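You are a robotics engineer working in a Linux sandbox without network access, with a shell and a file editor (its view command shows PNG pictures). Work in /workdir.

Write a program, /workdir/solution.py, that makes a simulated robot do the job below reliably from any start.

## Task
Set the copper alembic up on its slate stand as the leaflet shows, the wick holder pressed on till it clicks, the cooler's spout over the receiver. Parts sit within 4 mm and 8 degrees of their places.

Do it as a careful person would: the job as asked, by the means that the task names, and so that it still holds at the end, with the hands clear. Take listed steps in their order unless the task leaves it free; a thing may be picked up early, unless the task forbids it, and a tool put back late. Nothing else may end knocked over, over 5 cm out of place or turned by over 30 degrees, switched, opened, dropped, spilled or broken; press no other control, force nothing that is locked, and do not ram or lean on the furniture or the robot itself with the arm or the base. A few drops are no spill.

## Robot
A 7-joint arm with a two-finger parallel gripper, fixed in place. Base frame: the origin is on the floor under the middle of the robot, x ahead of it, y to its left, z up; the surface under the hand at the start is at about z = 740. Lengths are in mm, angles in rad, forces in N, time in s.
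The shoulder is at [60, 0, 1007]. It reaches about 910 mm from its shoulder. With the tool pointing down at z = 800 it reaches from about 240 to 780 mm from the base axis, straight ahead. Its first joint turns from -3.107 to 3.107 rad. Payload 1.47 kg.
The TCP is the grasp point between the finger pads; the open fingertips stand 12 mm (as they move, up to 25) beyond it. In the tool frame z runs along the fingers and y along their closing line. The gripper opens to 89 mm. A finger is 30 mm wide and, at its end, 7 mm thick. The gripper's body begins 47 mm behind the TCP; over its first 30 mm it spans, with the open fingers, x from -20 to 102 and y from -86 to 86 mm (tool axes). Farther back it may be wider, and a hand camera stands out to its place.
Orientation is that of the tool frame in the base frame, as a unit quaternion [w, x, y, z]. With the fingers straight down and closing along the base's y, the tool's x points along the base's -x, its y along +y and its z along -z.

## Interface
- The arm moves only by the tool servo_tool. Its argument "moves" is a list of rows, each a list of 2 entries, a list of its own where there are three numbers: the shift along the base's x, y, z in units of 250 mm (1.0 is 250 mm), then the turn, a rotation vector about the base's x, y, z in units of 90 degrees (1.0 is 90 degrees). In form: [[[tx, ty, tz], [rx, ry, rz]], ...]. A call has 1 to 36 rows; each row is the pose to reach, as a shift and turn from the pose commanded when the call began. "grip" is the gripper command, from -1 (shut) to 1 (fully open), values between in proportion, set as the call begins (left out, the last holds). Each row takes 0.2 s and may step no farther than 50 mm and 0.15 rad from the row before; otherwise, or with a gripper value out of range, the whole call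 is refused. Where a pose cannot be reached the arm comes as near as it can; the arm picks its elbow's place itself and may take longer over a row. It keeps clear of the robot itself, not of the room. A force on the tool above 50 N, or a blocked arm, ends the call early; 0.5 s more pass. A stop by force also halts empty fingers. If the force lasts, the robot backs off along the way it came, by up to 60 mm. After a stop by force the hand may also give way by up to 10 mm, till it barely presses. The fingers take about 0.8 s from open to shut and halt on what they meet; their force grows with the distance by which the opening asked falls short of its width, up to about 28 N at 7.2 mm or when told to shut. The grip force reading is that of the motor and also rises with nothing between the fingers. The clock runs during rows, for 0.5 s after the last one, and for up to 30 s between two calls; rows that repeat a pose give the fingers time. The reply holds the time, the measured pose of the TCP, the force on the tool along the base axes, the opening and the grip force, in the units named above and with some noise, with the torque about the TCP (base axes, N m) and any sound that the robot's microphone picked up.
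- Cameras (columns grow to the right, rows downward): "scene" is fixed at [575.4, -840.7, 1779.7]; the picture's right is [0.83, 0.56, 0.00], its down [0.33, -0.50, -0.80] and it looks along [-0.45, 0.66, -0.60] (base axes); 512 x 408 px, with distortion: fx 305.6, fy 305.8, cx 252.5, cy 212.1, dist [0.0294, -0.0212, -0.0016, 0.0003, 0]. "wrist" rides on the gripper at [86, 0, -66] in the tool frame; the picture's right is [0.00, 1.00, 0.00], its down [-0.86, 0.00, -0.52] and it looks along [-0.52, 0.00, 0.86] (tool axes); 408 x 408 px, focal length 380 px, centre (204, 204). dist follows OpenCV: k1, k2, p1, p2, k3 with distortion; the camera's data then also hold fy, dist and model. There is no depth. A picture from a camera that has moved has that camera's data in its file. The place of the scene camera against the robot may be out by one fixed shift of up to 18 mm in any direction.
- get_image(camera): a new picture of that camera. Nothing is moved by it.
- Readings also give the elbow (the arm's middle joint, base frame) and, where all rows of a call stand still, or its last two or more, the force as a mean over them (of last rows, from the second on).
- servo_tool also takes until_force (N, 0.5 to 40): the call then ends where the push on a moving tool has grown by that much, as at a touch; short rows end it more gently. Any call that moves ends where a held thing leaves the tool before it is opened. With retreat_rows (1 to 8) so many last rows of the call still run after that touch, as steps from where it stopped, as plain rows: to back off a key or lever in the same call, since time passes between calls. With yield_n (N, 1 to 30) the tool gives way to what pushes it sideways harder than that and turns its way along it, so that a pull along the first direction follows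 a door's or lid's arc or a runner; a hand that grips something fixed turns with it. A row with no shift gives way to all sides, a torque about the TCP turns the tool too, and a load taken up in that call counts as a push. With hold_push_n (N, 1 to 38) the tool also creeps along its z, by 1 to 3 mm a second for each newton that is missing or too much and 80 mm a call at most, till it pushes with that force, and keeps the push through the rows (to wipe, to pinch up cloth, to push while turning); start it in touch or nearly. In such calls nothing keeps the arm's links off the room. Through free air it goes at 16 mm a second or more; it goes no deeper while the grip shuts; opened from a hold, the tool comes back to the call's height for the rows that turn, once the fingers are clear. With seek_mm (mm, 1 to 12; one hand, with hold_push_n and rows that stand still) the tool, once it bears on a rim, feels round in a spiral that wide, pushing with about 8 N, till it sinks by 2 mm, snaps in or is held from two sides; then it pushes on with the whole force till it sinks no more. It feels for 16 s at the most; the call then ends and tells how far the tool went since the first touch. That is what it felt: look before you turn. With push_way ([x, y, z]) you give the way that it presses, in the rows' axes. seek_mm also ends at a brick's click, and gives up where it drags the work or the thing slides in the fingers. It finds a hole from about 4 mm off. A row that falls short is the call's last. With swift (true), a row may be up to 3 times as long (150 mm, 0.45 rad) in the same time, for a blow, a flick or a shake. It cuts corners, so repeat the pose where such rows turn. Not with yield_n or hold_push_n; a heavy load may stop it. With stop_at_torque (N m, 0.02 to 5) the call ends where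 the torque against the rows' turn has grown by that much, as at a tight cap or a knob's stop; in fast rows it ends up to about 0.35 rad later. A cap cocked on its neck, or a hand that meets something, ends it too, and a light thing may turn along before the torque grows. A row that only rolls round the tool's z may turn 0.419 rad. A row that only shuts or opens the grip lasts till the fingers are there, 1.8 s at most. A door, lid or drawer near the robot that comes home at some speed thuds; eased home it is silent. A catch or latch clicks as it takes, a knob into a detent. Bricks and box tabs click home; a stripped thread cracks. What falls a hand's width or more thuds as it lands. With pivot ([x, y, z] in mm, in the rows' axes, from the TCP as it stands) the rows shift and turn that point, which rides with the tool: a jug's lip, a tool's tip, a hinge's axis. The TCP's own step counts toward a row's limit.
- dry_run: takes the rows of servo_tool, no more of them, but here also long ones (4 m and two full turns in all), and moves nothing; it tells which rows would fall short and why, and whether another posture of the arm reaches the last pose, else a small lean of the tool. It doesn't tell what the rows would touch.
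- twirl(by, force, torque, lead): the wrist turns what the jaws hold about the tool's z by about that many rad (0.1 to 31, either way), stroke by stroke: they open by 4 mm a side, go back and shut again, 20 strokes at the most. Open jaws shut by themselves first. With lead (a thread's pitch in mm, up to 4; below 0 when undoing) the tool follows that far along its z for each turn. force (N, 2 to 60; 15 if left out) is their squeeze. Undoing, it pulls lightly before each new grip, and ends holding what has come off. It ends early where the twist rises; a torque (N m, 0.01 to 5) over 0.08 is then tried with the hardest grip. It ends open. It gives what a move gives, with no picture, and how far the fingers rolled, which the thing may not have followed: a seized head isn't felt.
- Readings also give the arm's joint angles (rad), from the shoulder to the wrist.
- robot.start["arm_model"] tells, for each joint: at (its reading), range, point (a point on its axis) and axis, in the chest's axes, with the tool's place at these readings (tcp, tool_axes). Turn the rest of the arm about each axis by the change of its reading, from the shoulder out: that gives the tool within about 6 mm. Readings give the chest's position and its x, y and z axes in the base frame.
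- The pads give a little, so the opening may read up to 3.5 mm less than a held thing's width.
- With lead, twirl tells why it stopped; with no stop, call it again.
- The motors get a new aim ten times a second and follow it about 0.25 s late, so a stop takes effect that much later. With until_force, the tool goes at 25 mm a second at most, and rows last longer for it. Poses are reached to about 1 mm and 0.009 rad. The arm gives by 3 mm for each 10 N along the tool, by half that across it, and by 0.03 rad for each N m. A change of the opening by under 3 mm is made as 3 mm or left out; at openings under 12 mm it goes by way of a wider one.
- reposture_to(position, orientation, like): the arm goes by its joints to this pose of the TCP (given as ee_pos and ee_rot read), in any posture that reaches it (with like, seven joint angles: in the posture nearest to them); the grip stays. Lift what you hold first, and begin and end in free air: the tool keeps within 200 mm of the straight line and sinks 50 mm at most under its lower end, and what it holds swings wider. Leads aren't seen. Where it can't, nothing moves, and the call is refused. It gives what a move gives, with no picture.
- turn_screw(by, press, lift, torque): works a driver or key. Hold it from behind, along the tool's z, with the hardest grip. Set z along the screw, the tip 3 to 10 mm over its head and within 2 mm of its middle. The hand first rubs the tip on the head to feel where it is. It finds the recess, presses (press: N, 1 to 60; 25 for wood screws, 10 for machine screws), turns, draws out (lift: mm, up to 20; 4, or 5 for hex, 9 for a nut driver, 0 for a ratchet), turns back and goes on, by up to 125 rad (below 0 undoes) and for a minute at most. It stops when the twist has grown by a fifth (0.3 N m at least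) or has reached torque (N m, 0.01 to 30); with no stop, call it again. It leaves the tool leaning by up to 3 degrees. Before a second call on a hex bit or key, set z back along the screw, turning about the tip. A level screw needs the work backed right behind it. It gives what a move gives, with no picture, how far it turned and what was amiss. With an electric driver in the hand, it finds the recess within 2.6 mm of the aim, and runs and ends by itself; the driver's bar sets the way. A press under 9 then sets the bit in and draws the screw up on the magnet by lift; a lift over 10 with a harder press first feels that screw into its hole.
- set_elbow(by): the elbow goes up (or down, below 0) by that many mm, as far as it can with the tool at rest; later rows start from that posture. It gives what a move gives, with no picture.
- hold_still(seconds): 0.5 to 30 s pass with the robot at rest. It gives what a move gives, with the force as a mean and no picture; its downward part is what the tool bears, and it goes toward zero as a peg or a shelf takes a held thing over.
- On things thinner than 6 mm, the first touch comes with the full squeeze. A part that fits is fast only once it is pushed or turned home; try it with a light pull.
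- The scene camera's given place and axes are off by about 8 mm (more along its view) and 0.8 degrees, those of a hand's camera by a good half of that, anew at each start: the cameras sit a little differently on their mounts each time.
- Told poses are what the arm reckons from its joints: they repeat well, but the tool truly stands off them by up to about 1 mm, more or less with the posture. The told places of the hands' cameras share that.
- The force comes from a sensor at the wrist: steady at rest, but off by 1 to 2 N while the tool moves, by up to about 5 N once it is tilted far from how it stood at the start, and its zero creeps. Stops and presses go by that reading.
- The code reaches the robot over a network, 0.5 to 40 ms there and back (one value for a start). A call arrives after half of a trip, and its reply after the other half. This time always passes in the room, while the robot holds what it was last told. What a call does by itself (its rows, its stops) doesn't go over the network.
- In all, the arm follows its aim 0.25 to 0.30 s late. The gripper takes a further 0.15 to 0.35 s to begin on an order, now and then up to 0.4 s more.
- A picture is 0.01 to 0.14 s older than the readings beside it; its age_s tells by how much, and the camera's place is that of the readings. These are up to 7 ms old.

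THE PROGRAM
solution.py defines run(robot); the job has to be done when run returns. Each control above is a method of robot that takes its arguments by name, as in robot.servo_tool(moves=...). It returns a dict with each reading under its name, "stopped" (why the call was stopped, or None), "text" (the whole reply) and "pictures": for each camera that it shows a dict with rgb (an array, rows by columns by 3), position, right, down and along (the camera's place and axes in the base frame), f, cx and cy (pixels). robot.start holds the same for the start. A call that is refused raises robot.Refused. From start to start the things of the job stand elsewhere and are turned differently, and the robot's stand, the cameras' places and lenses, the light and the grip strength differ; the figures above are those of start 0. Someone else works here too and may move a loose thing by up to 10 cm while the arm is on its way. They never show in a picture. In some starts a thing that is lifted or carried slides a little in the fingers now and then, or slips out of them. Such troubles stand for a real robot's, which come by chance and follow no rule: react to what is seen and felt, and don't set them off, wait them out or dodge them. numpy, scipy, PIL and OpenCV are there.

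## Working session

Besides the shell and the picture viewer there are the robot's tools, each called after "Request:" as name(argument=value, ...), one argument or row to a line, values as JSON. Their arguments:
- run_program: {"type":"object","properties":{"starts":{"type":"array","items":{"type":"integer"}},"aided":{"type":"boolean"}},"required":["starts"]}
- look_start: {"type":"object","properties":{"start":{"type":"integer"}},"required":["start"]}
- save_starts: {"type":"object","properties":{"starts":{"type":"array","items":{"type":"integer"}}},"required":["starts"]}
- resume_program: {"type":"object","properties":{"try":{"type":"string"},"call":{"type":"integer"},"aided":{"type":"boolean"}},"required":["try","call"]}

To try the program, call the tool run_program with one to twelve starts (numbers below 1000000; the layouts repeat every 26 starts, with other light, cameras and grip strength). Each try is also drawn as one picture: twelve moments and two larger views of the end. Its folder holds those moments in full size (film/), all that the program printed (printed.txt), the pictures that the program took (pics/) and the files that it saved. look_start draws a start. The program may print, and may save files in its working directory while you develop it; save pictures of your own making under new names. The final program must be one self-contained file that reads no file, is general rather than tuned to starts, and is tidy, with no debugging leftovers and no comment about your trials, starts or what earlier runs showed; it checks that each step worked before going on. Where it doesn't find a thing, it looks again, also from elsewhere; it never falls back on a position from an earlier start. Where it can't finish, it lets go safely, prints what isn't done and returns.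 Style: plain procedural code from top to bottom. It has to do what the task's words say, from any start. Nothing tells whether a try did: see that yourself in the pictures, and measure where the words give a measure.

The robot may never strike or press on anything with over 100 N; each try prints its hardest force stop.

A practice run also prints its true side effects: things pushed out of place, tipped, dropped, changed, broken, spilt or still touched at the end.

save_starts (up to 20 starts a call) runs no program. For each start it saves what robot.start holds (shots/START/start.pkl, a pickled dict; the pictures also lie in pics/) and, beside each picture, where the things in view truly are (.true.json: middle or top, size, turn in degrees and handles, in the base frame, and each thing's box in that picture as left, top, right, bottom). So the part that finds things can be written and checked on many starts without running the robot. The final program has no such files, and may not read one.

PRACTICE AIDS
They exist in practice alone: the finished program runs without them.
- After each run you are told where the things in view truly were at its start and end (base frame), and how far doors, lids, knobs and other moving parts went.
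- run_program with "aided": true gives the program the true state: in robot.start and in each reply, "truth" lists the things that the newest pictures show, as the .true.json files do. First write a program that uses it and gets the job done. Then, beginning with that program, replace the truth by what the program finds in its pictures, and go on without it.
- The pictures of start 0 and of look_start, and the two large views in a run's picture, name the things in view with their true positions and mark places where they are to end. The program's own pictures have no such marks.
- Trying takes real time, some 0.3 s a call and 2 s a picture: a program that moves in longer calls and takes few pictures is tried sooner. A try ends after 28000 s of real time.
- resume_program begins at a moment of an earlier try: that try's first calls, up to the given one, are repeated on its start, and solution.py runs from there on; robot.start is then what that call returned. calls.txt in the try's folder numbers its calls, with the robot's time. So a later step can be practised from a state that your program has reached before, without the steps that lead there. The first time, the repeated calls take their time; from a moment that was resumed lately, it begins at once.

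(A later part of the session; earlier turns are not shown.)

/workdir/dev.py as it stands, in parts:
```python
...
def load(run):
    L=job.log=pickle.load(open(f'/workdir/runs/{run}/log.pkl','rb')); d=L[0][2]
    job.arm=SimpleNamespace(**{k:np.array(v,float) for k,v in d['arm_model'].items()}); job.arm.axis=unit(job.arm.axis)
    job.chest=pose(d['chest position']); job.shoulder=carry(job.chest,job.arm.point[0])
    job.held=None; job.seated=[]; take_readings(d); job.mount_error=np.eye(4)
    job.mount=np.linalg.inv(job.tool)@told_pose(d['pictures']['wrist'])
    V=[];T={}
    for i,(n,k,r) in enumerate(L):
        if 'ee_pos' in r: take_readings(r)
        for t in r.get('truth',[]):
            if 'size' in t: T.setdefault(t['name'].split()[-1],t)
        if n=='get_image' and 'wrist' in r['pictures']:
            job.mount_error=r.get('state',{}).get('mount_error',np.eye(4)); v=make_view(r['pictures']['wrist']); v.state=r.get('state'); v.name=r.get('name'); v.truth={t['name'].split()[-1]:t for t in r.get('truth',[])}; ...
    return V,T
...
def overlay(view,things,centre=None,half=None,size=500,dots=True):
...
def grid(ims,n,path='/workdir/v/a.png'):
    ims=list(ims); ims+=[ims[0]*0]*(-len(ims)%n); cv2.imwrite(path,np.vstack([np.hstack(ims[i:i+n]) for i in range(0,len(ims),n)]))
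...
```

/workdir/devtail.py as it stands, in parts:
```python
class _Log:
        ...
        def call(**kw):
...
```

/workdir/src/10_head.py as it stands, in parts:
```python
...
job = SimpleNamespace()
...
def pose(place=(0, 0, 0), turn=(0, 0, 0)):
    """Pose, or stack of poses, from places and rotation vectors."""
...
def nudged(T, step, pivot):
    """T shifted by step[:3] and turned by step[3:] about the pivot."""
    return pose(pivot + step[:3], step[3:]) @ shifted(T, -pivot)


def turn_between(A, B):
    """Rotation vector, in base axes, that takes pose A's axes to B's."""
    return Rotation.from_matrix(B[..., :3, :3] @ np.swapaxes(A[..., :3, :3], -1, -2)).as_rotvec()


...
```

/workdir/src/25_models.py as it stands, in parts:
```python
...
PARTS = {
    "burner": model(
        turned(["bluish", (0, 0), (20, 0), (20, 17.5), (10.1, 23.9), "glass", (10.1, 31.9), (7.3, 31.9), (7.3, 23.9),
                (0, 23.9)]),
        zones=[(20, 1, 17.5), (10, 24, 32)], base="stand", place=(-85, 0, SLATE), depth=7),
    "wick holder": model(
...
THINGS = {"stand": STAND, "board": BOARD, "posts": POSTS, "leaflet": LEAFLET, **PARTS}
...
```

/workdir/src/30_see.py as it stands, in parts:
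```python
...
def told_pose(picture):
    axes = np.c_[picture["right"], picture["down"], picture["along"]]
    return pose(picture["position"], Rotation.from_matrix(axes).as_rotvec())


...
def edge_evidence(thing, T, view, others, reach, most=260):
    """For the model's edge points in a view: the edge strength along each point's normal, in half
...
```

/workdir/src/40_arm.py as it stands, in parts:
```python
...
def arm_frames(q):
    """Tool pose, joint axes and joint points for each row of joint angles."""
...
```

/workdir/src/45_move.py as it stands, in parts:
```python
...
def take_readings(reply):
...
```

```bash
cd /workdir; ls runs/011_start0; head -48 runs/011_start0/notes.txt | cut -c1-230; echo; head -62 runs/011_start9/notes.txt | cut -c1-230
```

```text
calls.txt
film
film.png
log.pkl
notes.txt
pics
printed.txt
solution.py
46 20s burner located 0.96 <[271.5 269.4 752.1] t0.0>
46 21s burner plan True 1.04 20 17 <[268.3 265.5 800.9] t180.0> <[-3.16 -3.88 48.8] t180.0>
48 21s TEXT mean force: [0.15, 0.01, -0.13] | joints allow a turn about the tool's z of: [3.491, -3.84]
49 21s burner before the grip 0.40 <[271.5 269.4 752.1] t0.0>
50 21s TEXT joints allow a turn about the tool's z of: [3.142, -3.142]
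51 21s TEXT joints allow a turn about the tool's z of: [3.142, -3.142]
52 21s TEXT joints allow a turn about the tool's z of: [3.142, -3.142]
53 21s TEXT joints allow a turn about the tool's z of: [3.142, -3.142]
54 21s TEXT joints allow a turn about the tool's z of: [3.142, -3.142]
54 21s burner at the grip None 1.34 [0.10 0.00 0.00]
55 21s TEXT mean force: [0.1, 0.1, 0.1] | joints allow a turn about the tool's z of: [3.142, -3.142]
55 21s burner gripped 21.6 20 [0.10 0.00 0.20]
56 21s TEXT joints allow a turn about the tool's z of: [3.491, -3.84]
57 21s burner in hand 0.39 [0.85 -0.84 0.17] [0.09 0.06 -0.04]
59 21s burner in hand 0.37 [0.13 -0.04 -1.30] [-0.08 -3.75 -0.01]
59 21s burner base seen 0.44 [0.14 -0.02 0.00]
60 21s TEXT joints allow a turn about the tool's z of: [2.967, -3.142]
61 21s TEXT joints allow a turn about the tool's z of: [3.142, -3.84]
62 21s TEXT joints allow a turn about the tool's z of: [3.142, -3.316]
63 21s TEXT joints allow a turn about the tool's z of: [3.142, -3.316]
64 22s burner lowered stopped in row 9: the force on the tool changed by as much as was asked; the commanded pose now lies on the row's line, as far along as the tool got [-0.29 1.48 3.60] [-0.20 2.90 -0.20] [0.12 0.07 0.01]
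65 22s TEXT joints allow a turn about the tool's z of: [2.967, -3.142]
66 22s burner in hand 0.39 [0.04 -0.07 -0.04] [0.06 0.02 0.00]
66 22s burner base seen 0.43 [-0.02 -0.06 0.00]
67 22s TEXT joints allow a turn about the tool's z of: [2.967, -3.84]
68 22s TEXT joints allow a turn about the tool's z of: [3.142, -3.316]
69 22s TEXT joints allow a turn about the tool's z of: [3.142, -3.316]
70 22s TEXT joints allow a turn about the tool's z of: [3.142, -3.316]
71 22s TEXT joints allow a turn about the tool's z of: [3.142, -3.316]
72 22s burner lowered stopped in row 9: the force on the tool changed by as much as was asked; the commanded pose now lies on the row's line, as far along as the tool got [0.17 1.06 3.53] [0.00 1.40 0.10] [0.07 0.00 0.01]
73 22s TEXT joints allow a turn about the tool's z of: [2.967, -3.84]
74 22s burner in hand 0.39 [0.18 -0.07 -0.06] [0.05 0.05 0.00]
74 22s burner base seen 0.41 [-0.02 0.03 0.00]
75 22s TEXT joints allow a turn about the tool's z of: [2.967, -3.316]
76 22s TEXT joints allow a turn about the tool's z of: [3.142, -3.316]
77 22s TEXT joints allow a turn about the tool's z of: [3.142, -3.316]
78 22s TEXT joints allow a turn about the tool's z of: [3.142, -3.316]
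79 22s TEXT joints allow a turn about the tool's z of: [3.142, -3.316]
80 22s burner lowered stopped in row 6: the force on the tool changed by as much as was asked; the commanded pose now lies on the row's line, as far along as the tool got [-0.28 1.20 8.0] [-0.30 0.20 0.30] [0.02 0.01 0.00]
81 22s TEXT joints allow a turn about the tool's z of: [2.967, -3.316]
82 22s burner in hand 0.39 [0.04 -0.03 -0.03] [0.02 0.02 0.00]
82 22s burner base seen 0.43 [0.02 -0.05 0.00]
83 22s TEXT joints allow a turn about the tool's z of: [2.967, -3.316]
84 22s TEXT joints allow a turn about the tool's z of: [3.142, -3.316]
85 22s TEXT joints allow a turn about the tool's z of: [3.142, -3.316]
86 22s TEXT joints allow a turn about the tool's z of: [3.142, -3.316]
87 22s TEXT joints allow a turn about the tool's z of: [3.142, -3.316]
88 22s burner lowered stopped in row 7: the force on the tool changed by as much as was asked; the commanded pose now lies on the row's line, as far along as the tool got [-0.11 0.20 5.7] [0.00 -0.20 -0.50] [0.00 0.00 0.00]

44 17s burner located 0.89 <[436.9 242.6 752.3] t0.0>
44 18s burner plan True 1.04 20 17 <[432.9 239.7 801.1] t180.0> <[-4.03 -2.95 48.8] t180.0>
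46 18s TEXT mean force: [0.03, -0.01, -0.13] | joints allow a turn about the tool's z of: [3.142, -2.967]
47 18s burner before the grip 0.34 <[436.9 242.6 752.2] t0.0>
48 18s TEXT joints allow a turn about the tool's z of: [3.142, -2.967]
49 18s TEXT joints allow a turn about the tool's z of: [3.84, -3.142]
50 18s TEXT joints allow a turn about the tool's z of: [3.84, -3.142]
51 18s TEXT joints allow a turn about the tool's z of: [3.84, -3.142]
52 18s TEXT joints allow a turn about the tool's z of: [3.84, -3.142]
52 18s burner at the grip None 1.58 [0.40 -0.50 0.00]
53 18s TEXT mean force: [0.25, -0.32, 0.03] | joints allow a turn about the tool's z of: [3.84, -3.142]
53 18s burner gripped 21.9 20 [0.20 -0.50 0.10]
54 18s TEXT joints allow a turn about the tool's z of: [3.142, -2.967]
55 18s burner in hand 0.35 [2.01 -0.29 2.09] [0.17 -0.60 -0.01]
57 18s burner in hand 0.34 [-0.06 -0.17 -0.07] [0.06 0.03 -0.01]
57 19s burner base seen 0.43 [0.43 -0.17 0.01]
58 19s TEXT joints allow a turn about the tool's z of: [3.491, -3.665]
59 19s TEXT joints allow a turn about the tool's z of: [3.491, -3.665]
60 19s TEXT joints allow a turn about the tool's z of: [3.491, -3.665]
61 19s TEXT joints allow a turn about the tool's z of: [3.491, -3.665]
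62 19s TEXT joints allow a turn about the tool's z of: [3.491, -3.665]
63 19s burner lowered stopped in row 12: the force on the tool changed by as much as was asked; the commanded pose now lies on the row's line, as far along as the tool got [0.87 0.96 -1.25] [1.10 0.10 -0.10] [-0.01 -0.09 0.00]
64 19s TEXT mean force: [0.75, -0.02, -0.16] | joints allow a turn about the tool's z of: [3.491, -3.665]
65 19s TEXT joints allow a turn about the tool's z of: [3.491, -3.665]
67 19s TEXT mean force: [0.29, 0.1, 0.21] | joints allow a turn about the tool's z of: [3.316, -3.665]
70 19s burner checked 0.33 [-0.12 -0.61 1.44] 0.81 0
74 20s wick holder located 1.18 <[424.7 438.3 750.5] t0.0>
74 21s wick holder plan True 1.97 22 17 <[427.4 442.4 782.0] t180.0> <[2.76 4.17 31.5] t180.0>
76 21s TEXT mean force: [0.42, -0.26, -0.13] | joints allow a turn about the tool's z of: [3.665, -3.491]
77 21s wick holder before the grip 0.44 <[424.7 438.2 750.5] t0.0>
78 21s TEXT joints allow a turn about the tool's z of: [3.665, -3.491]
79 21s TEXT joints allow a turn about the tool's z of: [3.665, -3.491]
80 21s TEXT joints allow a turn about the tool's z of: [3.665, -3.491]
81 21s TEXT joints allow a turn about the tool's z of: [3.665, -3.491]
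82 21s TEXT joints allow a turn about the tool's z of: [3.665, -3.491]
82 21s wick holder at the grip None 0.94 [-0.10 0.10 0.00]
83 21s TEXT mean force: [-0.11, 0.03, -0.02] | joints allow a turn about the tool's z of: [3.665, -3.491]
83 21s wick holder gripped 21.6 22 [0.00 0.00 -0.10]
84 21s TEXT joints allow a turn about the tool's z of: [3.665, -3.491]
85 21s wick holder in hand 0.48 [1.79 -0.19 1.09] [0.06 -0.47 0.01]
89 21s wick holder in hand 0.45 [-0.02 -0.02 -0.01] [-0.00 -0.02 0.00]
89 22s wick holder base seen 0.30 [-0.61 -0.22 0.00]
90 22s TEXT joints allow a turn about the tool's z of: [3.665, -3.491]
91 22s TEXT joints allow a turn about the tool's z of: [3.665, -3.491]
92 22s TEXT joints allow a turn about the tool's z of: [3.665, -3.491]
93 22s TEXT joints allow a turn about the tool's z of: [3.665, -3.491]
94 22s TEXT joints allow a turn about the tool's z of: [3.665, -3.491]
95 22s wick holder lowered stopped in row 10: the force on the tool changed by as much as was asked; the commanded pose now lies on the row's line, as far along as the tool got [1.49 -0.08 7.0] [1.70 0.10 1.20] [-0.01 -0.02 0.01]
96 22s TEXT joints allow a turn about the tool's z of: [3.665, -3.491]
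97 22s wick holder in hand 0.45 [-0.06 -0.04 -0.07] [-0.01 -0.05 0.00]
97 22s wick holder base seen 0.30 [-0.45 0.00 0.00]
98 22s TEXT joints allow a turn about the tool's z of: [3.665, -3.491]
99 22s TEXT joints allow a turn about the tool's z of: [3.665, -3.491]
100 22s TEXT joints allow a turn about the tool's z of: [3.665, -3.491]
101 22s TEXT joints allow a turn about the tool's z of: [3.665, -3.491]
102 22s TEXT joints allow a turn about the tool's z of: [3.665, -3.491]
103 22s wick holder lowered stopped in row 7: the force on the tool changed by as much as was asked; the commanded pose now lies on the row's line, as far along as the tool got [0.29 0.41 7.0] [0.20 -0.40 0.20] [0.05 -0.03 0.01]
104 22s TEXT joints allow a turn about the tool's z of: [3.665, -3.491]
105 22s wick holder in hand 0.45 [0.03 0.04 -0.02] [-0.00 -0.05 -0.00]
105 22s wick holder base seen 0.31 [-0.86 0.40 0.00]
106 22s TEXT joints allow a turn about the tool's z of: [3.665, -3.491]
107 22s TEXT joints allow a turn about the tool's z of: [3.665, -3.491]
```

```bash
cd /workdir; cat > calls.py <<'E'
import pickle,sys,numpy as np
from scipy.spatial.transform import Rotation as R
np.set_printoptions(precision=2,suppress=True,linewidth=200,floatmode='fixed',sign=' ')
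L=pickle.load(open(f'runs/{sys.argv[1]}/log.pkl','rb')); p=None
rot=lambda r:R.from_quat(np.roll(r['ee_rot'],-1))
for i,(n,k,r) in enumerate(L[:int(sys.argv[3])+1]):
    if 'ee_pos' not in r: continue
    if i>=int(sys.argv[2]):
        d=np.array(r['ee_pos'])-p['ee_pos']; t=(rot(r)*rot(p).inv()).as_rotvec()*1000
        if n=='servo_tool':
            m=np.array(k['moves'][-1]); print(i,len(k['moves']),'ask',m[0]*250,(m[1]*1570.8).round().astype(int),'got',d,t.round().astype(int),'F',np.array(r['wrist_force']),'o',r['opening'],{a:round(b,2) if isinstance(b,float) else b for a,b in k.items() if a!='moves'},'STOP' if r['stopped'] else '')
        else: print(i,n,np.array(r['ee_pos'])-k.get('position',0))
    p=r
E
python3 calls.py 011_start0 47 90; python3 calls.py 011_start9 45 66; grep -v TEXT runs/011_start9/notes.txt | sed 's/stopped in row \([0-9]*\):.*tool got/row\1/' | sed -n '30,75p' | cut -c1-260
```

```text
47 reposture_to [-0.24  0.05  0.23]
48 1 ask [ 0.00  0.00  0.00] [ 0  0  0] got [ 0.10  0.20 -0.10] [-2 -1  0] F [ 0.10  0.00 -0.30] o 36.9 {'grip': -0.17} 
50 1 ask [  0.14  -0.30 -20.10] [ 3  4  0] got [  0.10  -0.90 -20.00] [ 8  6  0] F [ 0.10  0.00 -0.10] o 36.9 {} 
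51 9 ask [  0.04   0.60 -35.10] [-5 -3  0] got [  0.80   1.10 -35.30] [-9 -4  0] F [-0.10  0.00  0.10] o 36.9 {'until_force': 6} 
52 1 ask [-0.76 -0.50  0.20] [ 4  2  0] got [-1.40 -0.90  0.10] [ 9  4 -3] F [ 0.20 -0.10 -0.10] o 36.9 {} 
53 1 ask [ 0.64  0.40  0.10] [-5 -3  2] got [ 1.30  0.70  0.00] [-8 -6  3] F [ 0.00  0.20 -0.20] o 36.9 {} 
54 1 ask [-0.66 -0.30  0.10] [ 3  4  0] got [-1.40  0.20  0.20] [ 0  0  0] F [ 0.10  0.00  0.00] o 36.9 {} 
55 1 ask [ 0.00  0.00  0.00] [ 0  0  0] got [ 0.00 -0.10  0.00] [ 8  6  0] F [ 0.10  0.00  0.20] o 21.6 {'grip': -0.82} 
56 7 ask [  0.00   0.00  45.00] [ 0  0  0] got [-0.50 -0.40 45.50] [-12   1  -3] F [-0.10  0.20 -0.60] o 21.6 {} 
58 reposture_to [-0.31  0.09  0.11]
60 1 ask [-1.51 -2.68 -1.90] [ 54 -41   0] got [-1.40 -2.90 -1.40] [ 55 -45   0] F [ 0.20  0.10 -0.60] o 21.6 {} 
61 3 ask [ -0.11   0.22 -20.50] [ 0  4  0] got [  0.50   0.60 -21.10] [ 6  7  0] F [ 0.10 -0.10 -0.50] o 21.6 {'until_force': 5} 
62 1 ask [-0.61 -0.38  0.60] [-6 -3  0] got [-1.20 -0.90  0.70] [-8 -6  0] F [ 0.20 -0.10 -0.50] o 21.6 {} 
63 1 ask [ 0.59  0.52 -0.10] [ 2  3  0] got [ 0.80  0.40 -0.20] [ 1  3  0] F [-0.10  0.10 -0.60] o 21.6 {} 
64 13 ask [ -0.21   0.12 -16.90] [ 1  0  0] got [-0.50  1.60 -7.30] [ 2  1  0] F [-0.20  2.90 -0.20] o 21.6 {'until_force': 4.5} STOP
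65 4 ask [ 0.29 -1.48 27.40] [ 0 -1  0] got [ 1.10 -2.30 27.60] [-1  2  0] F [-0.10 -0.20 -0.70] o 21.6 {} 
67 1 ask [-0.97  0.74 -0.23] [ 0 -3  0] got [-1.70  0.40 -0.50] [-1 -3  0] F [ 0.00  0.00 -0.50] o 21.6 {} 
68 3 ask [  0.73   0.34 -19.73] [ 1  0  0] got [  1.20   0.40 -19.60] [-3  1  0] F [ 0.10  0.10 -0.60] o 21.6 {'until_force': 5} 
69 1 ask [-0.47 -0.06 -0.13] [ 3 -1  0] got [-0.30 -0.10  0.30] [ 2  1  0] F [ 0.10  0.00 -0.60] o 21.6 {} 
70 1 ask [-0.17  0.04 -0.43] [ 1 -2  0] got [-0.60  0.00 -0.20] [ 6 -8 -2] F [ 0.20  0.10 -0.60] o 21.6 {} 
71 1 ask [ 0.43  0.04 -0.23] [-5  6  2] got [-0.10 -0.20 -0.30] [-6  8  2] F [-0.10 -0.10 -0.50] o 21.6 {} 
72 13 ask [  0.53   0.24 -16.93] [ 1 -2  0] got [ 0.70  1.30 -7.40] [ 4  0  3] F [ 0.00  1.40  0.10] o 21.6 {'until_force': 4.5} STOP
73 4 ask [-0.17 -1.06 27.47] [-3 -2 -3] got [ 0.00 -2.30 27.60] [ 0  0  0] F [ 0.00 -0.20 -0.60] o 21.6 {} 
75 1 ask [ 1.58  1.20 -0.19] [-4 -2  0] got [ 1.00  0.60 -0.30] [-8 -6 -3] F [ 0.00 -0.30 -0.70] o 21.6 {} 
76 3 ask [  0.58   0.60 -19.89] [ 4  4  3] got [  0.90   1.40 -19.60] [ 6  7  0] F [ 0.20  0.00 -0.70] o 21.6 {'until_force': 5} 
77 1 ask [-0.32 -0.80 -0.29] [-2 -3  3] got [-0.20 -1.50 -0.60] [ 0  0  0] F [-0.20  0.00 -0.70] o 21.6 {} 
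78 1 ask [-0.12  0.70  0.31] [-2 -3  3] got [-0.50  0.90  0.00] [-7 -5  9] F [ 0.00 -0.10 -0.50] o 21.6 {} 
79 1 ask [ 0.38 -0.20  0.31] [ 5  2 -6] got [ 0.80  0.70  1.10] [ 7  5 -9] F [ 0.00 -0.10 -0.70] o 21.6 {} 
80 13 ask [ -0.42  -0.90 -17.79] [-2 -3  3] got [-0.70  0.30 -3.80] [ 4  0  3] F [-0.30  0.20  0.30] o 21.6 {'until_force': 4.5} STOP
81 3 ask [ 0.28 -1.20 23.01] [-6 -3  0] got [ 0.70 -2.20 23.20] [-6 -5  0] F [ 0.00 -0.20 -0.80] o 21.6 {} 
83 1 ask [-2.19  2.70 -0.22] [ 0  2  0] got [-2.10  2.60 -0.90] [-3  1  0] F [ 0.10 -0.10 -0.60] o 21.6 {} 
84 3 ask [ -0.09   0.10 -19.32] [ 3  1  0] got [  0.00  -0.10 -18.90] [ 0  0  0] F [ 0.10 -0.20 -0.50] o 21.6 {'until_force': 5} 
85 1 ask [-0.09  0.20 -0.42] [ 3  1  0] got [ 0.10  0.00 -0.20] [ 0  0  0] F [ 0.10 -0.10 -0.40] o 21.6 {} 
86 1 ask [-0.19  0.20 -0.22] [ 3  1  0] got [-0.90  0.80 -0.30] [ 9  4  0] F [-0.10 -0.10 -0.40] o 21.6 {} 
87 1 ask [ 0.71 -0.60  0.08] [-6 -3  0] got [ 0.60 -1.00 -0.10] [-9 -4  0] F [ 0.00  0.00 -0.50] o 21.6 {} 
88 13 ask [  0.11   0.40 -16.82] [ 3  1  0] got [ 0.00  0.60 -5.10] [ 0  0  0] F [ 0.00 -0.20 -0.50] o 21.6 {'until_force': 4.5} STOP
89 4 ask [ 0.11 -0.20 25.28] [ 3  1  0] got [ 0.40 -0.30 25.60] [ 0  0  0] F [ 0.10  0.10 -0.80] o 21.6 {} 
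45 reposture_to [ 0.14  0.03  0.14]
46 1 ask [ 0.00  0.00  0.00] [ 0  0  0] got [ 0.10  0.00  0.10] [ 0  0  6] F [ 0.10  0.00 -0.20] o 36.9 {'grip': -0.17} 
48 1 ask [ -0.23  -0.01 -20.28] [ 0  0  2] got [ -0.70   0.10 -20.40] [-1  2  0] F [ 0.10 -0.20  0.20] o 36.9 {} 
49 9 ask [  0.47  -0.11 -34.88] [ 1 -2  2] got [  0.20  -0.20 -35.00] [ 0  0  0] F [-0.10 -0.40 -0.20] o 36.9 {'until_force': 6} 
50 1 ask [ 0.27  0.09  0.12] [ 1 -2  2] got [ 0.50  0.20  0.50] [ 4 -5  6] F [-0.10  0.20  0.10] o 36.9 {} 
51 1 ask [-0.23 -0.11 -0.38] [-3  3 -5] got [-0.10  0.00 -0.30] [ 0  0  0] F [-0.30  0.10 -0.20] o 36.9 {} 
52 1 ask [-0.13 -0.11 -0.08] [-3  3 -5] got [ 0.40  0.20 -1.00] [-6  4 -8] F [ 0.40 -0.50  0.00] o 36.9 {} 
53 1 ask [ 0.00  0.00  0.00] [ 0  0  0] got [-0.50 -0.90  0.00] [-3  1  0] F [ 0.20 -0.50  0.10] o 21.9 {'grip': -0.82} 
54 7 ask [  0.00   0.00  45.00] [ 0  0  0] got [  0.00   0.30  45.70] [ 3 -1  0] F [-0.20 -0.20 -0.30] o 21.9 {} 
56 reposture_to [ 0.25  0.24 -0.21]
58 1 ask [ 0.33 -0.46  0.15] [-4  2  0] got [ 0.10 -0.50  0.20] [-8  6  0] F [ 0.00  0.00 -0.50] o 21.9 {} 
59 3 ask [  0.23   0.04 -20.05] [ 5 -4  0] got [  0.10   0.00 -19.80] [ 8 -4  0] F [-0.10 -0.10 -0.50] o 21.9 {'until_force': 5} 
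60 1 ask [ 0.13  0.04 -0.25] [-3  0  0] got [ 0.10  0.10  0.20] [ 0  0  0] F [-0.20  0.10 -0.30] o 21.9 {} 
61 1 ask [ 0.03 -0.06 -0.45] [-3  0  0] got [ 0.10 -0.50 -1.40] [-8 -3 -2] F [-0.30 -0.20 -0.10] o 21.9 {} 
62 1 ask [-0.07  0.44  0.95] [ 5  3  2] got [-0.10 -0.20  0.60] [ 2  1  0] F [ 0.00 -0.10 -0.60] o 21.9 {} 
63 12 ask [  0.03   0.64 -16.65] [ 3  2  2] got [  0.90   1.60 -11.90] [ 4  6  0] F [ 1.10  0.10 -0.10] o 21.9 {'until_force': 4.5} STOP
64 1 ask [ 0.00  0.00  0.00] [ 0  0  0] got [-1.30 -0.40  0.00] [ 0  0  0] F [ 0.10 -0.10 -0.10] o 37.2 {'grip': -0.17} 
65 7 ask [-0.38 -0.24 55.00] [ 0  0  0] got [-0.40  0.10 54.80] [ 0  0  0] F [-0.10 -0.20 -0.40] o 37.2 {} 
66 reposture_to [-0.20 -0.18 -0.25]
121 22s wick holder base seen 0.29 [-0.58 -0.10 0.00]
125 22s wick holder in hand 0.48 [1.30 -0.09 0.66] [-0.00 -0.02 0.00]
127 22s wick holder lowered row10 [0.20 0.43 0.32] [0.00 -0.60 0.30] [0.06 -0.01 0.01]
134 23s wick holder located 1.13 <[157.5 570.3 738.9] t0.0>
134 23s wick holder plan True 1.95 22 17 <[158.4 575.2 770.3] t180.0> <[3.22 3.83 31.5] t180.0>
137 23s wick holder before the grip 0.44 <[157.5 570.2 738.8] t0.0>
139 23s wick holder at the grip None 0.45 [-0.40 -0.10 -0.50]
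140 23s wick holder gripped 21.9 22 [-0.50 -0.20 0.00]
142 23s wick holder in hand 0.46 [1.41 -0.22 0.77] [-0.00 0.07 0.01]
146 24s wick holder in hand 0.49 [0.33 0.06 0.21] [0.02 -0.04 -0.00]
146 24s wick holder base seen 0.30 [-0.30 -0.41 0.00]
152 24s wick holder lowered row8 [0.04 -0.12 7.5] [-0.30 -0.20 0.20] [0.02 -0.02 0.01]
154 24s wick holder in hand 0.48 [0.04 0.00 -0.06] [0.03 -0.04 -0.00]
154 24s wick holder base seen 0.30 [-0.48 -0.29 0.00]
160 24s wick holder lowered row8 [0.29 0.68 7.5] [-0.40 -0.10 0.60] [0.00 -0.06 0.01]
162 24s wick holder in hand 0.47 [-0.01 0.05 -0.04] [0.02 -0.03 -0.00]
162 24s wick holder base seen 0.30 [-0.53 -0.13 0.00]
168 24s wick holder lowered row9 [1.38 -0.02 6.5] [0.30 0.00 1.20] [0.00 0.00 0.00]
170 24s wick holder in hand 0.47 [-0.06 -0.09 -0.26] [0.14 -2.21 0.00]
170 24s wick holder base seen 0.30 [-0.69 -0.13 0.00]
176 24s wick holder lowered row7 [0.10 0.17 7.6] [-0.40 0.00 0.30] [0.01 -0.04 0.00]
178 24s wick holder in hand 0.46 [0.04 0.03 -0.06] [0.04 -0.04 0.00]
178 24s wick holder base seen 0.30 [-0.90 0.29 0.00]
182 24s wick holder in hand 0.48 [0.04 0.08 -0.00] [0.06 -0.04 0.00]
184 24s wick holder lowered row10 [0.07 0.51 -0.95] [-0.10 0.60 0.10] [-0.05 -0.03 0.01]
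191 25s wick holder located 1.13 <[156.8 570.7 738.3] t0.0>
191 25s wick holder plan True 1.99 22 17 <[155.8 565.8 769.8] t180.0> <[-3.30 -3.76 31.5] t180.0>
194 26s wick holder before the grip 0.46 <[156.7 570.7 738.3] t0.0>
199 26s wick holder at the grip None 1.09 [0.10 -0.10 0.00]
200 26s wick holder gripped 21.6 22 [-0.30 0.00 0.10]
202 26s wick holder in hand 0.48 [1.40 -0.04 0.75] [-0.01 -0.01 -0.00]
206 26s wick holder in hand 0.47 [2.88 0.01 2.76] [-0.07 0.98 -0.00]
206 26s wick holder base seen 0.32 [-0.46 -0.04 0.01]
212 26s wick holder lowered row5 [0.02 0.31 9.9] [-0.90 -0.10 -0.20] [0.02 -0.12 0.02]
214 26s wick holder in hand 0.48 [0.57 -0.16 0.19] [0.06 1.80 -0.01]
214 26s wick holder base seen 0.31 [-1.03 0.20 0.01]
220 26s wick holder lowered row5 [0.50 0.62 9.6] [-0.30 0.00 0.20] [-0.01 -0.04 0.01]
222 26s wick holder in hand 0.47 [-0.01 0.12 -0.07] [0.00 -0.04 0.01]
222 26s wick holder base seen 0.29 [-0.69 0.19 0.00]
228 26s wick holder lowered row7 [0.74 0.34 9.4] [-0.10 0.50 0.00] [-0.04 -0.03 0.01]
230 26s wick holder in hand 0.47 [0.01 0.04 -0.06] [-0.01 -0.06 0.00]
230 26s wick holder base seen 0.29 [-0.75 0.16 0.00]
236 26s wick holder lowered row6 [-0.54 0.67 9.1] [-0.20 0.10 0.20] [0.03 -0.02 0.01]
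238 26s wick holder in hand 0.48 [-0.62 -0.03 -0.32] [0.00 0.08 -0.00]
238 26s wick holder base seen 0.30 [-0.97 0.44 0.00]
244 26s wick holder lowered row6 [0.62 -0.05 9.6] [0.30 -0.10 0.00] [0.03 0.03 0.01]
```

```bash
cd /workdir; export OMP_NUM_THREADS=1 OPENBLAS_NUM_THREADS=1; cat > t2.py <<'E'
exec(open('/workdir/dev.py').read())
np.set_printoptions(precision=3,floatmode='fixed',sign=' ')
V,T=load('011_start0'); L=job.log; W={v.call:v for v in V}
c=None
for i,(n,k,r) in enumerate(L[:75]):
    if i<44: continue
    if n=='get_image': print(i,'pic',(W[i].tool-job.tool)[:3,3].round(1),(turn_between(job.tool,W[i].tool)*1000).round(), 'age',r['pictures']['wrist'].get('age_s')); continue
    take_readings(r)
    if n=='reposture_to': c=pose(k['position'],Rotation.from_quat(np.roll(k['orientation'],-1)).as_rotvec())
    elif c is not None:
        m=np.array(k['moves'][-1]); c=nudged(c,np.r_[m[0]*250,m[1]*np.pi/2],c[:3,3])
        if r['stopped']: c[2,3]=job.tool[2,3]
    F=arm_frames(job.q[None])[0][0]
    if c is not None: print(i,n[:5],job.q,r['ee_rot'],'e',(job.tool-c)[:3,3].round(1).tolist(),(turn_between(c,job.tool)*1000).round().astype(int),'fk',(turn_between(c,F)*1000).round().astype(int))
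E
python3 t2.py
```

```text
44 pic [ 265.400 -325.700   23.400] [ -17.000  -11.000 1462.000] age 0.035
45 repos [ 0.845 -0.211  0.061  2.628  0.017  0.735 -0.155] [0.002, 0.866, 0.5, -0.005] e [0.0, 0.1, 0.2] [ 3 -1  0] fk [ 2 -2  0]
46 pic [ 0.700 -1.700 -0.100] [ 3.000 -1.000  1.000] age 0.032
47 repos [ 0.880 -0.267  0.030  2.669  0.005  0.740  0.017] [0.001, 0.903, 0.429, 0.001] e [-0.2, 0.1, 0.2] [-1 -3  0] fk [-3 -3  2]
48 servo [ 0.878 -0.267  0.030  2.669  0.007  0.740  0.017] [0.002, 0.903, 0.429, 0.001] e [-0.1, 0.3, 0.1] [-3 -4  0] fk [-2 -2 -2]
49 pic [ 0.600 -2.000 -0.100] [ 4.000 -1.000  1.000] age 0.039
50 servo [ 0.876 -0.216  0.026  2.693  0.017  0.663  0.003] [-0.003, 0.903, 0.429, 0.0] e [-0.2, -0.3, 0.2] [ 3 -1  1] fk [ 1 -1 -1]
51 servo [ 0.871 -0.101  0.037  2.712  0.000  0.532  0.021] [0.002, 0.903, 0.429, 0.0] e [0.6, 0.1, 0.0] [-1 -3  1] fk [-1 -3  1]
52 servo [ 0.873 -0.108  0.033  2.719  0.017  0.527  0.005] [-0.003, 0.904, 0.428, 0.0] e [-0.1, -0.3, -0.1] [ 4  0 -1] fk [ 5 -1  0]
53 servo [ 0.869 -0.103  0.038  2.714  0.000  0.532  0.021] [0.002, 0.903, 0.429, 0.001] e [0.6, 0.0, -0.2] [ 2 -4 -1] fk [ 1 -2 -2]
54 servo [ 0.871 -0.105  0.040  2.716  0.002  0.531  0.024] [0.002, 0.903, 0.429, 0.001] e [-0.1, 0.5, -0.1] [-1 -7 -1] fk [-1 -6 -3]
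55 servo [ 0.873 -0.106  0.035  2.719  0.017  0.527  0.007] [-0.003, 0.903, 0.429, 0.0] e [-0.1, 0.4, -0.1] [ 7 -1 -1] fk [ 6 -1 -2]
56 servo [ 0.867 -0.241  0.042  2.676  0.014  0.712  0.012] [0.002, 0.904, 0.428, -0.003] e [-0.6, 0.0, 0.4] [-4  0 -3] fk [-3 -1 -3]
57 pic [ 0.800 -2.100 -0.200] [ 3.000 -1.000  2.000] age 0.054
58 repos [ 0.880  0.222  0.087  2.129 -0.033  0.794  0.101] [0.002, 0.903, 0.429, -0.001] e [-0.3, 0.1, 0.1] [-3  1  0] fk [-3 -2  0]
59 pic [ 0.800 -1.800 -0.200] [ 3.000 -2.000 -0.000] age 0.041
60 servo [ 0.878  0.178  0.087  2.215 -0.037  0.684  0.105] [-0.013, 0.903, 0.429, 0.031] e [-0.2, -0.1, 0.6] [-2 -3  0] fk [-3 -2 -1]
61 servo [ 0.873  0.222  0.089  2.229 -0.033  0.627  0.098] [-0.017, 0.903, 0.429, 0.029] e [0.4, 0.2, 0.0] [ 3  0  0] fk [ 1  1  0]
62 servo [ 0.878  0.218  0.087  2.229 -0.045  0.632  0.112] [-0.012, 0.903, 0.429, 0.03] e [-0.2, -0.3, 0.1] [ 1 -3  0] fk [ 1 -2 -1]
63 servo [ 0.939  0.222  0.024  2.225 -0.021  0.634  0.093] [-0.013, 0.903, 0.429, 0.029] e [0.0, -0.4, -0.0] [-1 -3  0] fk [-3 -3 -1]
64 servo [ 0.935  0.237  0.028  2.229 -0.016  0.611  0.089] [-0.014, 0.903, 0.429, 0.029] e [-0.3, 1.1, 0.0] [ 0 -3  0] fk [ 1 -2 -1]
65 servo [ 0.930  0.178  0.031  2.211 -0.017  0.688  0.087] [-0.014, 0.903, 0.429, 0.028] e [0.5, 0.3, 0.2] [-1 -1  0] fk [ 0 -3  0]
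66 pic [ 0.400 -2.000 -0.000] [ 2.000 -2.000 -0.000] age 0.05
67 servo [ 0.934  0.178  0.031  2.215 -0.017  0.688  0.091] [-0.013, 0.903, 0.429, 0.029] e [-0.2, -0.1, -0.1] [-1  0  0] fk [-3  2  0]
68 servo [ 0.930  0.222  0.033  2.224 -0.021  0.635  0.093] [-0.012, 0.903, 0.429, 0.028] e [0.3, -0.0, 0.1] [-5  1  0] fk [-4  2 -1]
69 servo [ 0.930  0.220  0.033  2.224 -0.021  0.635  0.094] [-0.013, 0.903, 0.429, 0.028] e [0.5, -0.1, 0.5] [-6  3  0] fk [-5  2 -2]
70 servo [ 0.934  0.215  0.031  2.236 -0.028  0.621  0.099] [-0.014, 0.903, 0.428, 0.033] e [0.0, -0.1, 0.7] [-1 -3 -2] fk [-3 -4  0]
71 servo [ 0.930  0.220  0.033  2.227 -0.021  0.634  0.094] [-0.013, 0.903, 0.429, 0.028] e [-0.5, -0.3, 0.7] [-3 -1 -2] fk [-4 -1 -4]
72 servo [ 0.929  0.236  0.037  2.231 -0.019  0.609  0.089] [-0.015, 0.902, 0.43, 0.029] e [-0.3, 0.7, 0.0] [ 0  1  1] fk [ 1  1  2]
73 servo [ 0.922  0.175  0.040  2.218 -0.016  0.684  0.086] [-0.015, 0.902, 0.43, 0.029] e [-0.1, -0.5, 0.1] [ 3  2  4] fk [ 2  2  1]
74 pic [ 0.700 -2.100  0.100] [ 2.000 -1.000 -1.000] age 0.047
```

```bash
cd /workdir; export OMP_NUM_THREADS=1 OPENBLAS_NUM_THREADS=1; cat > t2.py <<'E'
exec(open('/workdir/dev.py').read())
for run in ('011_start0','011_start9','010_start2','010_start13'):
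    L=job.log=pickle.load(open(f'runs/{run}/log.pkl','rb')); job.held=None
    A=[];B=[];Q=[]
    for i,(n,k,r) in enumerate(L[:300]):
        if 'ee_pos' in r: take_readings(r)
        if i==0 or n=='get_image': A.append(job.tool);B.append(told_pose(r['pictures']['wrist']));Q.append(job.q)
    A=np.array(A);B=np.array(B); M=np.linalg.inv(A)@B
    rv=Rotation.from_matrix(M[:,:3,:3]); d=(rv*rv[1:].mean().inv()).as_rotvec()*1000
    print(run,len(A),'start',M[0,:3,3],d[0],'mean',M[1:,:3,3].mean(0),'std',M[1:,:3,3].std(0),d[1:].std(0))
    X=np.concatenate([A[1:,:3,:3],np.tile(np.eye(3),(len(A)-1,1,1))],2).reshape(-1,6); y=(B[1:,:3,3]-A[1:,:3,3]).ravel()
    s=np.linalg.lstsq(X,y,rcond=None)[0]; print('   hand',s[:3],'base',s[3:],'rest',(y-X@s).reshape(-1,3).std(0))
    print('   ',L[0][2]['pictures']['wrist']['position'],L[0][2]['pictures']['wrist']['right'],L[0][2]['pictures']['wrist']['along'], rv[1:].mean().as_matrix()[:,2].round(4).tolist())
E
python3 t2.py
```

```text
011_start0 69 start [ 86.8   -1.13 -66.2 ] [-1.04 -1.87  1.03] mean [ 85.92  -0.08 -66.31] std [0.88 0.76 0.18] [1.2  1.28 0.85]
   hand [ 86.48  -0.04 -66.09] base [-0.25 -1.25  0.2 ] rest [0.16 0.17 0.17]
    [ 152.9  381.3 1065.5] [-0.  1.  0.] [ 0.52  0.   -0.86] [-0.5167, 0.0008, 0.8562]
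011_start9 65 start [ 87.83  -0.2  -66.12] [ 0.29  1.05 -0.2 ] mean [ 85.89  -0.54 -66.34] std [0.92 0.77 0.23] [1.11 1.23 0.73]
   hand [ 86.4   -0.02 -66.15] base [-1.36 -0.28  0.16] rest [0.17 0.15 0.19]
    [ 367.4   83.3 1072.8] [-0.  1. -0.] [ 0.51 -0.   -0.86] [-0.5174, 0.0001, 0.8557]
010_start2 25 start [ 85.33  -0.34 -66.13] [ 0.65 -0.71  0.47] mean [ 86.55  -0.08 -66.26] std [0.94 0.77 0.28] [0.99 0.56 1.  ]
   hand [ 86.44  -0.05 -66.3 ] base [ 1.17 -0.35  0.03] rest [0.16 0.15 0.15]
    [ 284.5  128.8 1144.6] [0. 1. 0.] [ 0.52 -0.   -0.86] [-0.517, 0.0, 0.856]
010_start13 25 start [ 86.1   1.3 -66.4] [ 0.42 -0.25 -0.67] mean [ 86.33   0.03 -66.21] std [0.94 1.   0.26] [0.99 0.98 0.69]
   hand [ 86.37  -0.03 -66.2 ] base [-0.01  1.36  0.1 ] rest [0.18 0.18 0.17]
    [ 324.2  342.8 1126.9] [-0.  1.  0.] [ 0.52  0.   -0.86] [-0.517, 0.0002, 0.856]
```

```bash
cd /workdir; cat > nt.sh <<'E'
#!/bin/bash
grep -v 'TEXT \(mean force: [^|]*| \)\?joints allow[^|]*$' runs/$1/notes.txt | sed 's/stopped in row \([0-9]*\):.*tool got/row\1/; s/joints allow a turn[^|]*//; s/ [0-9]*s / /'
E
chmod +x nt.sh; ./nt.sh 011_start9 | grep -n -i -E "pressed|TEXT|STOPPED|REFUSED|checked" | cut -c1-420 | head -20; ./nt.sh 011_start9 | grep stove | head -16 | cut -c1-200; grep -n hold_push runs/011_start9/calls.txt | cut -c1-150 | head
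```

```text
10:70 burner checked 0.33 [-0.12 -0.61 1.44] 0.81 0
93:296 pressed 12 -1.30 [-0.10 -1.40 11.6] clock: 356.3|ee_pos: [520.2, 372.4, 829.9]|ee_rot: [-0.003, 0.958, 0.287, 0.012]|wrist_force: [-0.1, -1.4, 11.6]|mean force: [0.11, -1.34, 10.49]|moment: [-0.01
94:297 TEXT mean force: [-2.82, -3.98, 19.88] | | heard: snap
95:297 pressed 22 -6.1 [-3.00 -3.90 21.3] clock: 359.6|ee_pos: [521.4, 373.5, 825.1]|ee_rot: [-0.008, 0.958, 0.287, 0.013]|wrist_force: [-3.0, -3.9, 21.3]|mean force: [-2.82, -3.98, 19.88]|moment: [0.04
96:298 pressed 30 -6.3 [-4.70 -6.4 28.4] clock: 363.0|ee_pos: [522.1, 373.9, 824.9]|ee_rot: [-0.006, 0.958, 0.286, 0.013]|wrist_force: [-4.7, -6.4, 28.4]|mean force: [-5.7, -6.19, 28.99]|moment: [-0.01
97:299 pressed 38 -6.6 [-8.4 -9.6 37.7] clock: 366.3|ee_pos: [522.6, 374.1, 824.6]|ee_rot: [-0.008, 0.958, 0.287, 0.013]|wrist_force: [-8.4, -9.6, 37.7]|mean force: [-8.43, -9.47, 37.18]|moment: [-0.0
98:306 wick holder checked 0.46 [0.55 1.18 1.27] 1.32 0
255:797 burner checked 0.32 [-1.54 -0.15 1.07] 3.13 0
256:797 wick holder checked 0.47 [1.46 -0.77 1.68] 1.66 0
310 stove located 0.99 <[330.7 372.8 752.2] t0.0>
310 stove plan True 0.01 56 17 <[330.7 372.8 794.1] t180.0> <[0.00 0.00 41.9] t180.0>
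313 stove before the grip 0.28 <[330.7 373.0 752.2] t0.0>
318 stove at the grip None 2.85 [-0.10 -0.30 0.20]
319 stove gripped 56.1 56 [1.10 -1.00 0.30]
321 stove in hand 0.44 [5.2 0.02 -0.12] [-0.26 -1.01 -0.00]
325 stove in hand 0.45 [-0.08 0.08 -0.02] [-0.01 -0.10 0.00]
325 stove base seen 0.41 [0.59 0.29 -0.00]
331 stove lowered row4 [-0.06 0.54 12.2] [0.10 -0.20 -1.90] [0.03 0.02 0.02]
333 stove in hand 0.47 [0.66 -0.29 -1.59] [0.12 -0.76 -0.01]
333 stove base seen 0.43 [0.60 0.34 0.00]
339 stove lowered row4 [-0.89 0.52 13.4] [-0.20 -0.20 -1.90] [0.02 -0.03 0.02]
341 stove in hand 0.44 [-0.64 -0.02 -0.58] [-0.02 -2.18 -0.00]
341 stove base seen 0.43 [0.37 0.55 0.00]
347 stove lowered row7 [0.85 0.67 12.6] [0.40 1.20 1.20] [-0.02 -0.07 0.04]
349 stove in hand 0.46 [-2.50 -0.10 0.36] [0.37 -4.96 0.03]
```

```bash
cd /workdir; export OMP_NUM_THREADS=1 OPENBLAS_NUM_THREADS=1; cat > show.py <<'E'
# show.py run call... : pictures with the state as it was after the following call
exec(open('/workdir/dev.py').read())
V,T=load(sys.argv[1]); W={v.call:v for v in V}; ims=[]
for c in map(int,sys.argv[2:]):
    v=W[min(k for k in W if k>=c)]; s=next((r['state'] for n,k,r in job.log[v.call+1:] if 'state' in r),v.state); job.mount_error=s['mount_error']
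    th=[(THINGS[n],X) for n,X in s['poses'].items() if n not in('board','leaflet')]+([(PARTS[s['held']],v.tool@s['in_hand'])] if s['held'] else [])
    im=overlay(v,[],size=600); k=600/408
    for m,X in th:
        e=edge_evidence(m,X,v,[o for o in th if o[0] is not m],2,500)
        for p in (e.pixels+.5)*k: cv2.circle(im,(int(p[0]*8),int(p[1]*8)),7,(255,255,0),-1,cv2.LINE_AA,3)
    cv2.putText(im,str(v.call),(5,20),0,.7,(0,0,255),2); ims.append(im)
grid(ims,3)
E
python3 show.py 011_start9 313 321 325 55 85 89
```

```text
(no output)
```

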